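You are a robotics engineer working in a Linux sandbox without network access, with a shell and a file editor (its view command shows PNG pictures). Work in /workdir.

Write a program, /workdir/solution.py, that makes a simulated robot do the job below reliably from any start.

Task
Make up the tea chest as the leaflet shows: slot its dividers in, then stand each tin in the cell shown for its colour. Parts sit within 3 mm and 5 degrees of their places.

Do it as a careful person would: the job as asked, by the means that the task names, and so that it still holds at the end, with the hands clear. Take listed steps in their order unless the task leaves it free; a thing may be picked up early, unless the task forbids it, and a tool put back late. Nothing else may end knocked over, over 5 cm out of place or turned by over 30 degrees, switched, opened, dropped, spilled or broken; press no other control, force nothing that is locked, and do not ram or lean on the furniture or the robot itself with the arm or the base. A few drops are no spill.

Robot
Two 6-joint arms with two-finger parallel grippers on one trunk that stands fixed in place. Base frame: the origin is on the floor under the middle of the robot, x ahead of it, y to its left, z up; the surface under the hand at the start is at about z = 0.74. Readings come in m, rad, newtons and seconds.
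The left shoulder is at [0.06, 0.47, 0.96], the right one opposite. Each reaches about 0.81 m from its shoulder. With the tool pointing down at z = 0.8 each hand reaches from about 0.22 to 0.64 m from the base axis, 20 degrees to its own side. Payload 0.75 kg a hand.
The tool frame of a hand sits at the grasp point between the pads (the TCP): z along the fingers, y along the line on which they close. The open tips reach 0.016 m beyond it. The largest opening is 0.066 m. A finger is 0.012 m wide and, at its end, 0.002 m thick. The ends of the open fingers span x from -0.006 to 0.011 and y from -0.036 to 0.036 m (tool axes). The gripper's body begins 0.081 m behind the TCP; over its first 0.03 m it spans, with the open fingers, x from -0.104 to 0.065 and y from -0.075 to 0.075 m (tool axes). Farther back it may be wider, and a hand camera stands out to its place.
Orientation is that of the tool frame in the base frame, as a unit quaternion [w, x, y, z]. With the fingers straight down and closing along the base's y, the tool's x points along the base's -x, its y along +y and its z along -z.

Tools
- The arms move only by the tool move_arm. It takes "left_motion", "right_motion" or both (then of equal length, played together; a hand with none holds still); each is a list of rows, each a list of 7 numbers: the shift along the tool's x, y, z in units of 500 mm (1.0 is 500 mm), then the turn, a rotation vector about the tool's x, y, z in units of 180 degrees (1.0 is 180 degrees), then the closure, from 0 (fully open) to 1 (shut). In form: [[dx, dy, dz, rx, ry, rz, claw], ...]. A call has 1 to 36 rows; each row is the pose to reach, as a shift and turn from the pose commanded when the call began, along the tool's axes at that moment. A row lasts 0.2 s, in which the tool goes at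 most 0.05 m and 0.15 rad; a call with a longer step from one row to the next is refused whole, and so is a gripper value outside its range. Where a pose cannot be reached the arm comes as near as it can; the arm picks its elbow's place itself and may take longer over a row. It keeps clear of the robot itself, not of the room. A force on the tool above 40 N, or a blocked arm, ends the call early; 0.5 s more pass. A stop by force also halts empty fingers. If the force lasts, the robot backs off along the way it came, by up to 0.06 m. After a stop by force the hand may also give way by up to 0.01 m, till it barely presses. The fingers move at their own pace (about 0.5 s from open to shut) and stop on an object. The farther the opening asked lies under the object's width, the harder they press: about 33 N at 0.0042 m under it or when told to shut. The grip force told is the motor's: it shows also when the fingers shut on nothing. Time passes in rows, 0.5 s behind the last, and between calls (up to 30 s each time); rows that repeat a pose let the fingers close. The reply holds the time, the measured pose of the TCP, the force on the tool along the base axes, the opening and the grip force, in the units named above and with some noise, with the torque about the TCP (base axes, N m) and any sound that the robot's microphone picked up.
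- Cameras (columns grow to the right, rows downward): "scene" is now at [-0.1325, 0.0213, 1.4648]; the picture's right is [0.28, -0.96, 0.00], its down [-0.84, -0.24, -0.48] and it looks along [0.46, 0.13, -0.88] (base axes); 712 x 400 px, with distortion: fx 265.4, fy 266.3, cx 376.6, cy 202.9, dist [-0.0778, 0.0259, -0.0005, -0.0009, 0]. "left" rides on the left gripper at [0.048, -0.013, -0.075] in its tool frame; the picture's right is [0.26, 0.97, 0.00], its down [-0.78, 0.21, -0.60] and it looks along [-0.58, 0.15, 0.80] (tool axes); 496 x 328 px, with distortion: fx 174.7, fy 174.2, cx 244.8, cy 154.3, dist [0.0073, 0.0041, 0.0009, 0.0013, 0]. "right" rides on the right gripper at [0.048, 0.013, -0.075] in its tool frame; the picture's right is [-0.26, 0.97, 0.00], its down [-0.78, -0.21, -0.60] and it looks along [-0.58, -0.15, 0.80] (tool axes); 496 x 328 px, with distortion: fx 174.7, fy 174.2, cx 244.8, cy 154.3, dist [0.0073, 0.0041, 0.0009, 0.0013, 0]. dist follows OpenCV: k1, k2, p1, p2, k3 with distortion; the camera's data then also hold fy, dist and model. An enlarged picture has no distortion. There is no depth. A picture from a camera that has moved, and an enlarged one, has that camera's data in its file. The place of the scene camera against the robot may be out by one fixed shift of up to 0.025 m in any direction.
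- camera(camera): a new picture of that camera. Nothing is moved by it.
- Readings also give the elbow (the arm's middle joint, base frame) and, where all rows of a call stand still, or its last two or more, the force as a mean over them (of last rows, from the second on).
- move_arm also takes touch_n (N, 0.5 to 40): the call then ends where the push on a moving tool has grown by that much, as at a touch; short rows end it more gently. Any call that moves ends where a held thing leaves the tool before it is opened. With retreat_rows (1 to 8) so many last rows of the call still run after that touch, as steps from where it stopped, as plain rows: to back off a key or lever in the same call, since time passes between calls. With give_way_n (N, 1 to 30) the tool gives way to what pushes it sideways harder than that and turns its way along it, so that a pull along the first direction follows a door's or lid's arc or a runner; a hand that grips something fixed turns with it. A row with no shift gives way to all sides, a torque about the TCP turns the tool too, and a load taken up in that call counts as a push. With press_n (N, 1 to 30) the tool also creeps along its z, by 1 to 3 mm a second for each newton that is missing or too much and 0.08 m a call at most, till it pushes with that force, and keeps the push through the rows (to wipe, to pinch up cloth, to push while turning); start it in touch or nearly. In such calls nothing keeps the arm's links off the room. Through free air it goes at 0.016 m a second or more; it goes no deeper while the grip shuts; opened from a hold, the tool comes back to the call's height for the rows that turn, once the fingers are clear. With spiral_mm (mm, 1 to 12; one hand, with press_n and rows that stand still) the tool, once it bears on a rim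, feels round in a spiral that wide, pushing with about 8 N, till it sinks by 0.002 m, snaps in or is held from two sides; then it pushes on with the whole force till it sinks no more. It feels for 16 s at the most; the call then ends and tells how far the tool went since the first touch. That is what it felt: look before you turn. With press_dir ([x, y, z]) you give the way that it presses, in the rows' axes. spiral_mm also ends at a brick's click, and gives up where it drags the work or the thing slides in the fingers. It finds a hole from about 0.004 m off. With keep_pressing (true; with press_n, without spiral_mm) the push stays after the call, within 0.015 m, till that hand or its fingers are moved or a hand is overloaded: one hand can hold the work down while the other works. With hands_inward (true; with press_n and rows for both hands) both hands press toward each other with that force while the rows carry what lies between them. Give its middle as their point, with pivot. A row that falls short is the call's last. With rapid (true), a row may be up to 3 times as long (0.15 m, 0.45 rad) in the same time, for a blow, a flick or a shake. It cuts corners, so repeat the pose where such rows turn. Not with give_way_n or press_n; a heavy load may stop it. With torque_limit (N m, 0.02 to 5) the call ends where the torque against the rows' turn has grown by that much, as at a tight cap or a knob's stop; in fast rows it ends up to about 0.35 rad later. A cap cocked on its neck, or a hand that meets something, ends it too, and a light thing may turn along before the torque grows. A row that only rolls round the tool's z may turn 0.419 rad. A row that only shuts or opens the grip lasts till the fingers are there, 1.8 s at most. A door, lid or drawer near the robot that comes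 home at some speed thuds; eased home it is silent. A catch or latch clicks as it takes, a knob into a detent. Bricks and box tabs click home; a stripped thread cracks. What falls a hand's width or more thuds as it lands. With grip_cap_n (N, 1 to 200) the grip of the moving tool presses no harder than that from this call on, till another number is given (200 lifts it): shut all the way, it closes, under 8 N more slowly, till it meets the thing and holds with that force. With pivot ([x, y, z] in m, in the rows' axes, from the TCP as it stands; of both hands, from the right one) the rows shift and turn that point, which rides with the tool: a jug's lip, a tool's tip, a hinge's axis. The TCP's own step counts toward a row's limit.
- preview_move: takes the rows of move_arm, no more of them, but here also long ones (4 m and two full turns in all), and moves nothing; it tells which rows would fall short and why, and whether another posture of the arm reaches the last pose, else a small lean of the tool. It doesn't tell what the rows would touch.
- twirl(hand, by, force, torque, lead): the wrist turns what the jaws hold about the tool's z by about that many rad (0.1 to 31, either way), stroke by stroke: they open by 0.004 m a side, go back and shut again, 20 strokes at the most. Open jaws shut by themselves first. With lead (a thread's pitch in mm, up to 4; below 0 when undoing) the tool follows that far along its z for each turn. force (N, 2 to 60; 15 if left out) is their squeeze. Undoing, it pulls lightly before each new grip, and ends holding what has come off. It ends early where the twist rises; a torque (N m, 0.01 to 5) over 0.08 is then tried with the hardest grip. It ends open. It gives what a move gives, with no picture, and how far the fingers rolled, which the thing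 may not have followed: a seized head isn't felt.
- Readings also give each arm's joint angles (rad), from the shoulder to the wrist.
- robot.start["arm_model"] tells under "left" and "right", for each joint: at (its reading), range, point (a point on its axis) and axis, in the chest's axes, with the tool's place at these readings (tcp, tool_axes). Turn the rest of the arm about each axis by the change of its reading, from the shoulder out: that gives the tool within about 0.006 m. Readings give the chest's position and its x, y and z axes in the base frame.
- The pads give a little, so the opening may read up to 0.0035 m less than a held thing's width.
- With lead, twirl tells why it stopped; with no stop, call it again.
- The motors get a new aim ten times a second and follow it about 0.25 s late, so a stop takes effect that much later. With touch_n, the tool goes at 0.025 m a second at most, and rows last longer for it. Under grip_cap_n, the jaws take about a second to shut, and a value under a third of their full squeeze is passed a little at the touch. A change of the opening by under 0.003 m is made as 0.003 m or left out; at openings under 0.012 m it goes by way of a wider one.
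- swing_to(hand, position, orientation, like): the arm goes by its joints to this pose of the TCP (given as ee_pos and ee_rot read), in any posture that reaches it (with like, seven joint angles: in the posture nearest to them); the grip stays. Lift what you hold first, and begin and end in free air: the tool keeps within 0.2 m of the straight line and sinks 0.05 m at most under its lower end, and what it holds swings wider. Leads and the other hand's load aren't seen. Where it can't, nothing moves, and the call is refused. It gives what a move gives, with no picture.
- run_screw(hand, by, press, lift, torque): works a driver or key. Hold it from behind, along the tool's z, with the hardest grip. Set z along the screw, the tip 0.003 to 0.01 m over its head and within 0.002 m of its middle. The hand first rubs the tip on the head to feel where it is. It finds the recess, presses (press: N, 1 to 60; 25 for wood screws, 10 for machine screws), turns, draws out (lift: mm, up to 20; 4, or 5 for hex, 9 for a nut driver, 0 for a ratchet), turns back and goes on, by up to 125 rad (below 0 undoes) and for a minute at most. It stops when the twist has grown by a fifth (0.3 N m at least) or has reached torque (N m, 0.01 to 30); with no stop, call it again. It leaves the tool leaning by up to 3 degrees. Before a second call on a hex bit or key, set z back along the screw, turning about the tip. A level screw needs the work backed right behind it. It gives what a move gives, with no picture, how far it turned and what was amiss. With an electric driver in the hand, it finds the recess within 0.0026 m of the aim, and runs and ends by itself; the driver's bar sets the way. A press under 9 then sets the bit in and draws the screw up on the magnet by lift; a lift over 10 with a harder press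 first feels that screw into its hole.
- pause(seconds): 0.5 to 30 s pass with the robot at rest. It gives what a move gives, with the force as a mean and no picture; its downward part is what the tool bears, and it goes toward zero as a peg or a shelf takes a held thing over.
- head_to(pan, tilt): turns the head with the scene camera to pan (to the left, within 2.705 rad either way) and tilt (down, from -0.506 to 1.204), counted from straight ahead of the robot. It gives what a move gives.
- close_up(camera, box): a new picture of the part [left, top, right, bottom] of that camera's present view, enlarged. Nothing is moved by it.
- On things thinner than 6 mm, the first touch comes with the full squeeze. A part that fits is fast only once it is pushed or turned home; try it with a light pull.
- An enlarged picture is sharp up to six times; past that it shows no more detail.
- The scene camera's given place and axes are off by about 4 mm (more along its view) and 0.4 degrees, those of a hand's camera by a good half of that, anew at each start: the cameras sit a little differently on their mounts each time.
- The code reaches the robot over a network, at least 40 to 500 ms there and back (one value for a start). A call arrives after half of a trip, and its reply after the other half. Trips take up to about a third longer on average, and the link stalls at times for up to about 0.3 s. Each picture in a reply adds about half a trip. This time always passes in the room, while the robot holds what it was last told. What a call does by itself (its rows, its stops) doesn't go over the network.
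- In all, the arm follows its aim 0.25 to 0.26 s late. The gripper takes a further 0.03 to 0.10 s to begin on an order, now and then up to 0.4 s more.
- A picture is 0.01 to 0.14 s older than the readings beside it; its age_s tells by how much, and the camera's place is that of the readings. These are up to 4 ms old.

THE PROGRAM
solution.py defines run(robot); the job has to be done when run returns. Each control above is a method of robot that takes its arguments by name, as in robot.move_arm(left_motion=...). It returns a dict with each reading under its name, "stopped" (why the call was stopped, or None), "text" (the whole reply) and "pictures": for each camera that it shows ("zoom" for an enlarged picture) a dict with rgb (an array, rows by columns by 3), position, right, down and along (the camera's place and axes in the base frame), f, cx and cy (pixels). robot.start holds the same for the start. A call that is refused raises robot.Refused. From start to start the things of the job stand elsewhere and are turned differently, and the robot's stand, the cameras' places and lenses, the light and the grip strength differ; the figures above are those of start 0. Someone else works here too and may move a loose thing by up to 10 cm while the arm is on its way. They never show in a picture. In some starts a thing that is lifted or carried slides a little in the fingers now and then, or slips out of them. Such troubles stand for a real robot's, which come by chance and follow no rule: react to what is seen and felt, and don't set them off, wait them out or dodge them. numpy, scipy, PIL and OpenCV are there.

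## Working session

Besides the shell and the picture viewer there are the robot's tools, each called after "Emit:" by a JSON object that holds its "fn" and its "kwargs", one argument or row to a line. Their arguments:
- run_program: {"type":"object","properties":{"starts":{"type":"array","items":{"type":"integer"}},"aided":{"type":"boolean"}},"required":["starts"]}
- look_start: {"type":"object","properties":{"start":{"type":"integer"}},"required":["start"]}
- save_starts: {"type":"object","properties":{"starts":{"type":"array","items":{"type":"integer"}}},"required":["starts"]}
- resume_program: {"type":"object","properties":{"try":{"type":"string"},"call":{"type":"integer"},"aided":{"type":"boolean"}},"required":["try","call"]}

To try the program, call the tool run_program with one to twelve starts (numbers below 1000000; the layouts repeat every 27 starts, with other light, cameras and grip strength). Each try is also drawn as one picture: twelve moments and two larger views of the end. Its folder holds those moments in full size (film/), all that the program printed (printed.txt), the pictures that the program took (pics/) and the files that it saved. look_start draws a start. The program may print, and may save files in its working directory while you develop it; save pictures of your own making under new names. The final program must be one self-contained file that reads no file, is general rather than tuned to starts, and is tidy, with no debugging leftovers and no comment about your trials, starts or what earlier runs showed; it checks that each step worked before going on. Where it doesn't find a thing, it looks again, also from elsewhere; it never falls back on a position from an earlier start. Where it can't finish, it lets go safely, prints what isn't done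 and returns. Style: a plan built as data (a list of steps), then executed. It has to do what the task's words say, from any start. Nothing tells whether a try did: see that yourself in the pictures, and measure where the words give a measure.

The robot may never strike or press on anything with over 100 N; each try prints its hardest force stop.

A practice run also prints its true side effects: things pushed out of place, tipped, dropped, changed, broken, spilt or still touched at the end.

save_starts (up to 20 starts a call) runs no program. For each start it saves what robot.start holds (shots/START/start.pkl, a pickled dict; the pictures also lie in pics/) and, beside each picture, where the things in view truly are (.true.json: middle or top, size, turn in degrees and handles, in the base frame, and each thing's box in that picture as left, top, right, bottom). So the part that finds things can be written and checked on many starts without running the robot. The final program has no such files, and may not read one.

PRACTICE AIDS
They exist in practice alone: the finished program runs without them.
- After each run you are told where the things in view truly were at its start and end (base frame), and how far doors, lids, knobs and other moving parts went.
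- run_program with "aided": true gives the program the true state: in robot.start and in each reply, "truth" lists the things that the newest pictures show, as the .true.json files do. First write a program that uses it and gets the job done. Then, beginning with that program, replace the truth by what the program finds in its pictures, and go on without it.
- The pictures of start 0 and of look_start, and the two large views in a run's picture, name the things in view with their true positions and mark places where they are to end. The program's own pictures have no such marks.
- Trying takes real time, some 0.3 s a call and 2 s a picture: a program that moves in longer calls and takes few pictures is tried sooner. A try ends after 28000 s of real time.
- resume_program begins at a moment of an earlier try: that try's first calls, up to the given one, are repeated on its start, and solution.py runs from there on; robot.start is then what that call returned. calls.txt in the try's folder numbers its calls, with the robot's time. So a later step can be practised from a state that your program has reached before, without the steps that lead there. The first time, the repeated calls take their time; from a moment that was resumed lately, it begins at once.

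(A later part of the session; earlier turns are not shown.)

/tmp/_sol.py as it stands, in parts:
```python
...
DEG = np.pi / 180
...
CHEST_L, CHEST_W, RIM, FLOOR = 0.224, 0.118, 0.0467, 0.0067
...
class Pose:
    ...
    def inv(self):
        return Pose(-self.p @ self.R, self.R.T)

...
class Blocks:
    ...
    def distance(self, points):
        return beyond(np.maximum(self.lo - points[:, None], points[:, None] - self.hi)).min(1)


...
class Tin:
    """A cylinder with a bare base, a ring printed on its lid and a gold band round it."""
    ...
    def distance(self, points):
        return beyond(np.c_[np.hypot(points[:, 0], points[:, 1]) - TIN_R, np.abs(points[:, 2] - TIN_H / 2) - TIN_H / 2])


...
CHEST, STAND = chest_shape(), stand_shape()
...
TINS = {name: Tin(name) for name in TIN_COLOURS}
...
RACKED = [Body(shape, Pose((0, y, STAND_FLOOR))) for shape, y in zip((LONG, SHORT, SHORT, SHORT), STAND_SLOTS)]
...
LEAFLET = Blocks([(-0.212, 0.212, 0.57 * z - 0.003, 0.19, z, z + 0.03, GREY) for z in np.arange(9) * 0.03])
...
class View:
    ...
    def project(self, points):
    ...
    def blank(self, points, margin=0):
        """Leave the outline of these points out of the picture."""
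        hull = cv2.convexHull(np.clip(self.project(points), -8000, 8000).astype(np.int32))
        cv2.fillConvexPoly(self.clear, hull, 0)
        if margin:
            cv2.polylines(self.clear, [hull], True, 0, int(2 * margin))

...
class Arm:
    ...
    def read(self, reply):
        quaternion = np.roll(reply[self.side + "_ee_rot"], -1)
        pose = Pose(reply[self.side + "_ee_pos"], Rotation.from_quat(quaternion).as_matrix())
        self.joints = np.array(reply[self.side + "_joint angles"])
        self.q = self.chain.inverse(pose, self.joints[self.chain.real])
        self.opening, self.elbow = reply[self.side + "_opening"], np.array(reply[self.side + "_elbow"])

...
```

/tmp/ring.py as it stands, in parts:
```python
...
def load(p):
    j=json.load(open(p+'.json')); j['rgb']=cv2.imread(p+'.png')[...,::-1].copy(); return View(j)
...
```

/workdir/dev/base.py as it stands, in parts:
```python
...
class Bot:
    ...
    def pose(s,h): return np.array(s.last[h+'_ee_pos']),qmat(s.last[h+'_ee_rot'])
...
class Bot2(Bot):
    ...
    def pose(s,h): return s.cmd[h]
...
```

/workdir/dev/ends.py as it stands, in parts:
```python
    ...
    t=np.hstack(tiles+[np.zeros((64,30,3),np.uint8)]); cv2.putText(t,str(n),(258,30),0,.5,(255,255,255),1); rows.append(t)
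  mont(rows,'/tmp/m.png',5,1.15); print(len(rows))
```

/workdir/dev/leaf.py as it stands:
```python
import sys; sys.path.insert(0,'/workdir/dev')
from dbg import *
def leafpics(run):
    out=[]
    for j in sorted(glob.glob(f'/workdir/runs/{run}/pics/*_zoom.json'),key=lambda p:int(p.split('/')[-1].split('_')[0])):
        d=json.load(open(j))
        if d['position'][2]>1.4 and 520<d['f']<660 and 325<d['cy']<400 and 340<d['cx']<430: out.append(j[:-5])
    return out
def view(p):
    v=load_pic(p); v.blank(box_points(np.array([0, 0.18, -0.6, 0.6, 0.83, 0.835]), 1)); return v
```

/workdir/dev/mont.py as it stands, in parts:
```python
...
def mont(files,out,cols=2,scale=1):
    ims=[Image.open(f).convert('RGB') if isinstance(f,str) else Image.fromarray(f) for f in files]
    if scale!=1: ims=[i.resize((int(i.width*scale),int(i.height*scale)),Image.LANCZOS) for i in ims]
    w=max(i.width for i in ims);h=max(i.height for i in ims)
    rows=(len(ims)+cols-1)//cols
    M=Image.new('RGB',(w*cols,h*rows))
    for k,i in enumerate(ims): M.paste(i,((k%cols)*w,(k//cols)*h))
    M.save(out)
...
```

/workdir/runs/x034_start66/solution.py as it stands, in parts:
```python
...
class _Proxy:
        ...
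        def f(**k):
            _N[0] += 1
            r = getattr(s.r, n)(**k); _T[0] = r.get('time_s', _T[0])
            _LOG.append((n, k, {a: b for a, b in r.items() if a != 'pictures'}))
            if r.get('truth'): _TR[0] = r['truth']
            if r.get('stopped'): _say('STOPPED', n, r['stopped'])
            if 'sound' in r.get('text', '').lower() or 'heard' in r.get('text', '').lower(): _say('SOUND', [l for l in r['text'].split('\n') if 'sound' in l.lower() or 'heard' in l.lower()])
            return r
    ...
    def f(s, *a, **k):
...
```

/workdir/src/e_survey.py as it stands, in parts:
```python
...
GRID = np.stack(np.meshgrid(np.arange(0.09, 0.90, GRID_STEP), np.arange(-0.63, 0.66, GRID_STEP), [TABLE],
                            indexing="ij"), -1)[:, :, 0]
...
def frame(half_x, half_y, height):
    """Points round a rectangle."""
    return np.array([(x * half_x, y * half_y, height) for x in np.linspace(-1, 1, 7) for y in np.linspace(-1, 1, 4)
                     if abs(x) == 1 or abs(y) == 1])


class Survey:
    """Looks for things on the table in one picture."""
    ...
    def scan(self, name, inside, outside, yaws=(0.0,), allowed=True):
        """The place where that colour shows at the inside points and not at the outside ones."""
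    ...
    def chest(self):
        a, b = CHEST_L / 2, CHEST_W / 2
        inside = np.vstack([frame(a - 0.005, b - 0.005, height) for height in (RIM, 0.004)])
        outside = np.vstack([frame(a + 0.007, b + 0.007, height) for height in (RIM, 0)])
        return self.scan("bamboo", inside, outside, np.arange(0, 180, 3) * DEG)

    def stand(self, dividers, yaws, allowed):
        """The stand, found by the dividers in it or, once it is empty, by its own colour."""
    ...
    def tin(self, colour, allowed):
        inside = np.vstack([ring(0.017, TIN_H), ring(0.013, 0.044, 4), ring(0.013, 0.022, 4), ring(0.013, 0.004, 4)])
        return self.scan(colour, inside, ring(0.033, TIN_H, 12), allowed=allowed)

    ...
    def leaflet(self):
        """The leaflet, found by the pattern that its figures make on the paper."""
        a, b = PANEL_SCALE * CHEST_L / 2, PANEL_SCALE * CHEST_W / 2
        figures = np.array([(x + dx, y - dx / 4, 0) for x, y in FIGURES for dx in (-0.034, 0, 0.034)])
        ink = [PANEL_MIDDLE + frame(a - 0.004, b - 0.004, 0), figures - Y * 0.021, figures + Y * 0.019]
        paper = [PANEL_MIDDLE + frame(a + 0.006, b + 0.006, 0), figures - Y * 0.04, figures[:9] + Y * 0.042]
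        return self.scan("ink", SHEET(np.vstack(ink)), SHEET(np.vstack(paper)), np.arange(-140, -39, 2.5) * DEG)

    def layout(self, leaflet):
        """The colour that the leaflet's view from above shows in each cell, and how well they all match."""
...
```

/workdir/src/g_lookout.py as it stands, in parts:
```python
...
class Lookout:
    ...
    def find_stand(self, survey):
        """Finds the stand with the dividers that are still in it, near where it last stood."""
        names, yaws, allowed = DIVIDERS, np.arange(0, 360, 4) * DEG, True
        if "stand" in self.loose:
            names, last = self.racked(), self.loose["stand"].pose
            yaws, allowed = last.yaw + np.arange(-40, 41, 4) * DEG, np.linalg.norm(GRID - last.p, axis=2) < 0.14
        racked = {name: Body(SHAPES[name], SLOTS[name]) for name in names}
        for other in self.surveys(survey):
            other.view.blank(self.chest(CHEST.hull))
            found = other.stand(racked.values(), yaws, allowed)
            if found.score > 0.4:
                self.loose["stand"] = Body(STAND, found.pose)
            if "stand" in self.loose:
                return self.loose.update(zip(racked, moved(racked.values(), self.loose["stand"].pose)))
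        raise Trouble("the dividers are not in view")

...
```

```bash
cd /workdir && sed -i 's/if found.score > 0.4:/if found.score > 0.3:/' src/g_lookout.py && cat >> dev/leaf.py <<'EOF'
def workpics(run):
    out=[]
    for j in sorted(glob.glob(f'/workdir/runs/{run}/pics/*_zoom.json'),key=lambda p:int(p.split('/')[-1].split('_')[0])):
        d=json.load(open(j))
        if d['position'][2]>1.4 and 415<d['f']<490 and 150<d['cy']<210 and 320<d['cx']<385: out.append(j[:-5])
    return out
RUNS=[r.split('/')[-1] for p in ('029','034','040','041','042') for r in sorted(glob.glob(f'/workdir/runs/{p}_*'))]
EOF
cat > /tmp/l4.py <<'EOF'
exec(open('/workdir/dev/leaf.py').read())
rows=[]
for run in RUNS:
    ws=workpics(run); ls=leafpics(run)
    if not ws: print(run,'none'); continue
    s=Survey(view(ls[0])); f=s.leaflet(); lm=s.layout(f.pose)[1]
    s=Survey(view(ws[0])); c=s.chest()
    a, b = CHEST_L / 2, CHEST_W / 2
    inside = np.vstack([frame(a - 0.005, b - 0.005, height) for height in (RIM, 0.004)]); outside = np.vstack([frame(a + 0.007, b + 0.007, height) for height in (RIM, 0)])
    c2=s.scan("bamboo", inside, outside, np.arange(0, 180, 3) * DEG,np.linalg.norm(GRID-c.pose.p,axis=2)>.03)
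    allowed = LEAFLET.distance(f.pose.inv()(GRID.reshape(-1, 3))).reshape(GRID.shape[:2]) > 0.018
    tm=[]
    for col in TINS:
        t=s.tin(col,allowed); t2=s.tin(col,allowed&(np.linalg.norm(GRID-t.pose.p,axis=2)>.045)); tm.append((t.score-t2.score,t.score,col))
    s.view.blank(c.pose(CHEST.hull))
    st=s.stand(RACKED,np.arange(0,360,4)*DEG,True); st2=s.stand(RACKED,st.pose.yaw+np.arange(40,321,4)*DEG,True); st3=s.stand(RACKED,st.pose.yaw+np.arange(-36,37,4)*DEG,np.linalg.norm(GRID-st.pose.p,axis=2)>.02)
    rows.append((f.score,lm,c.score,c.score-c2.score,st.score,st.score-st2.score,st.score-st3.score,min(tm)[0]))
    if min(tm)[0]<.15 or st.score-max(st2.score,st3.score)<.15 or c.score-c2.score<.1: print(run,np.array(rows[-1]),min(tm)[1:],flush=True)
R=np.array(rows); print('leaf, miss, chest, margin, stand, flip, shift, tin'); print(R.min(0),np.median(R,0),R.max(0),sep='\n')
EOF
time python /tmp/l4.py
```

```text
029_start28 [0.94 0.31 0.51 0.2  0.61 0.16 0.2  0.13] (np.float32(0.58194304), 'cream')
029_start31 [0.93 0.31 0.68 0.08 0.74 0.2  0.29 0.24] (np.float32(0.691503), 'cream')
029_start32 [0.94 0.31 0.64 0.07 0.71 0.19 0.28 0.22] (np.float32(0.4610878), 'black')
029_start34 [0.95 0.34 0.49 0.16 0.78 0.21 0.31 0.15] (np.float32(0.51407117), 'black')
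029_start35 [0.95 0.32 0.44 0.09 0.72 0.19 0.27 0.19] (np.float32(0.52378047), 'black')
029_start38 [0.94 0.31 0.52 0.18 0.52 0.12 0.14 0.23] (np.float32(0.52333856), 'black')
029_start39 [0.92 0.31 0.47 0.09 0.78 0.22 0.33 0.19] (np.float32(0.4377379), 'black')
034_start61 [0.92 0.31 0.5  0.15 0.72 0.19 0.26 0.1 ] (np.float32(0.44957036), 'black')
034_start65 [0.93 0.31 0.52 0.18 0.54 0.14 0.18 0.14] (np.float32(0.42960423), 'black')
034_start67 [0.93 0.3  0.62 0.1  0.51 0.12 0.15 0.16] (np.float32(0.38824633), 'black')
040_start54 [0.93 0.31 0.44 0.1  0.71 0.18 0.27 0.29] (np.float32(0.66347516), 'cream')
040_start58 [0.95 0.34 0.68 0.09 0.73 0.2  0.28 0.15] (np.float32(0.6800153), 'cream')
040_start86 [0.93 0.32 0.64 0.09 0.74 0.19 0.26 0.21] (np.float32(0.65853006), 'cream')
040_start88 [0.94 0.34 0.51 0.19 0.79 0.22 0.32 0.06] (np.float32(0.4014528), 'black')
041_start18 [0.94 0.29 0.69 0.11 0.51 0.12 0.16 0.16] (np.float32(0.44997612), 'black')
041_start23 [0.94 0.28 0.63 0.05 0.71 0.2  0.29 0.32] (np.float32(0.55346763), 'black')
042_start79 [0.95 0.28 0.5  0.17 0.53 0.12 0.15 0.24] (np.float32(0.5188066), 'black')
leaf, miss, chest, margin, stand, flip, shift, tin
[0.77 0.27 0.44 0.05 0.51 0.12 0.14 0.06]
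[0.94 0.31 0.51 0.15 0.71 0.18 0.26 0.21]
[0.96 0.34 0.69 0.2  0.79 0.22 0.33 0.35]
real	1m20.670s
user	1m24.809s
sys	0m2.175s
```

```bash
cd /workdir && cat > /tmp/l5.py <<'EOF'
exec(open('/workdir/dev/leaf.py').read())
ims=[]
for run in ['041_start23','029_start32','040_start88','034_start61','029_start28','041_start18']:
    ws=workpics(run); ls=leafpics(run)
    f=Survey(view(ls[0])).leaflet()
    s=Survey(view(ws[0])); c=s.chest(); im=s.view.rgb.copy()
    a, b = CHEST_L / 2, CHEST_W / 2
    inside = np.vstack([frame(a - 0.005, b - 0.005, height) for height in (RIM, 0.004)]); outside = np.vstack([frame(a + 0.007, b + 0.007, height) for height in (RIM, 0)])
    c2=s.scan("bamboo", inside, outside, np.arange(0, 180, 3) * DEG,np.linalg.norm(GRID-c.pose.p,axis=2)>.03)
    for u in s.view.project(c2.pose(frame(a,b,RIM))): cv2.circle(im,tuple(u.astype(int).tolist()),2,(255,0,255),-1)
    allowed = LEAFLET.distance(f.pose.inv()(GRID.reshape(-1, 3))).reshape(GRID.shape[:2]) > 0.018
    for col,cc in (('black',(0,255,0)),('cream',(0,255,255))):
        t=s.tin(col,allowed); t2=s.tin(col,allowed&(np.linalg.norm(GRID-t.pose.p,axis=2)>.045))
        u=tuple(s.view.project(t2.pose(Tin.centre)).astype(int).tolist()); cv2.circle(im,u,8,cc,1); cv2.putText(im,'%.2f/%.2f'%(t2.score,t.score),u,0,.45,cc)
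    ims.append(im)
mont(ims,'/tmp/m.png',2,1)
EOF
python /tmp/l5.py
```

```text
(no output)
```

View /tmp/m.png

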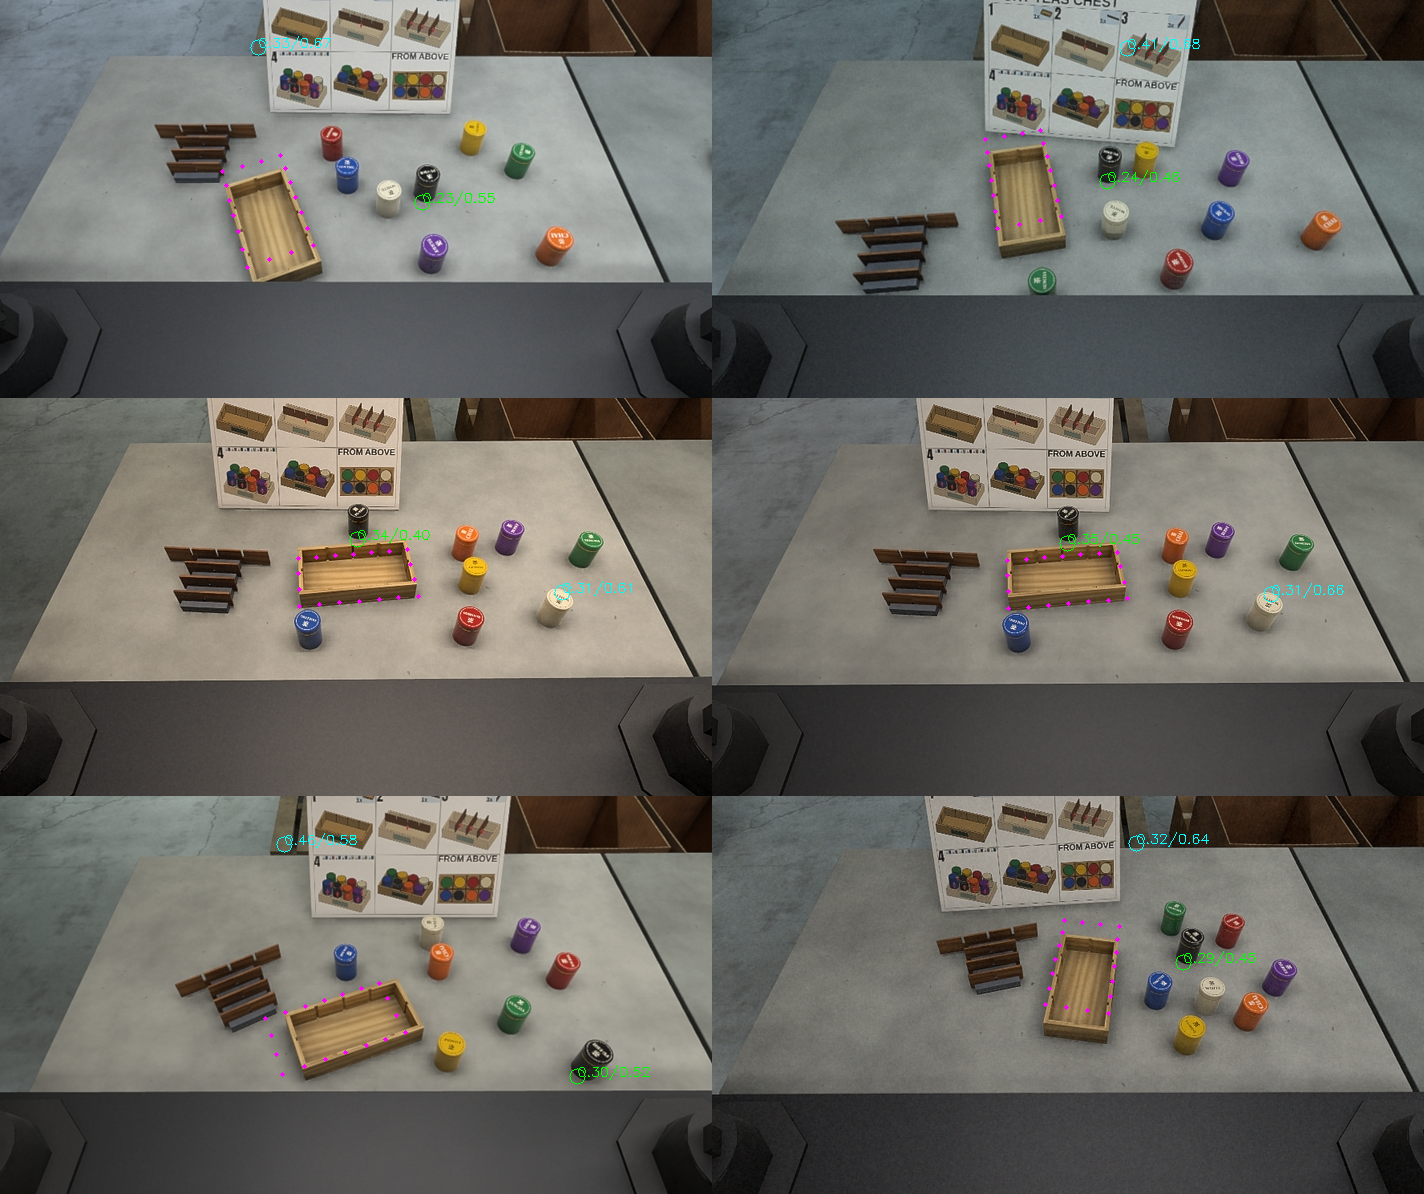

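```bash
cd /workdir && ls && wc -l src/*.py && cat build.sh && ls dev && ls runs | tail -30
```

```text
build.sh
dev
pics
runs
shots
solution.py
src
start0
   125 src/a_head.py
   243 src/b_shapes.py
   259 src/c_vision.py
   251 src/d_arm.py
   291 src/e_survey.py
   256 src/f_plan.py
   472 src/g_lookout.py
   373 src/h_job.py
    67 src/i_steps.py
  2337 total
#!/bin/sh
# build.sh [extra files]: concatenates src/*.py (and dev overrides) into solution.py
cd /workdir
python - "$@" <<'P'
import glob,sys
parts=[open(f).read().strip('\n') for f in sorted(glob.glob('src/*.py'))+sys.argv[1:]]
open('solution.py','w').write('\n\n\n'.join(parts)+'\n')
P
absent.py
base.py
ctx.sh
dbg.py
divonly.py
drops.py
e1.py
e2.py
e3.py
e4.py
e5.py
e6.py
ed.py
ends.py
ends2.py
ex.py
final.py
fingerfit.py
fit0.py
fuse.py
kin.py
leaf.py
lids.py
margins.py
mkdrop.sh
mkresume.py
mont.py
obs.py
pl.py
plantest.py
precise.py
rel.py
scores.py
solution_041.py
src_025plus
src_027
src_029
src_034
src_039
src_040
story.sh
sum.sh
sv.py
t1.py
t2.py
t3.py
tins.py
trace.py
036_start7
037_start5
038_start9
039_start4
040_start54
040_start55
040_start56
040_start57
040_start58
040_start63
040_start66
040_start86
040_start88
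040_start91
041_start17
041_start18
041_start19
041_start20
041_start21
041_start22
041_start23
041_start24
041_start25
041_start26
042_start25
042_start51
042_start52
042_start79
x034_start63
x034_start66
```

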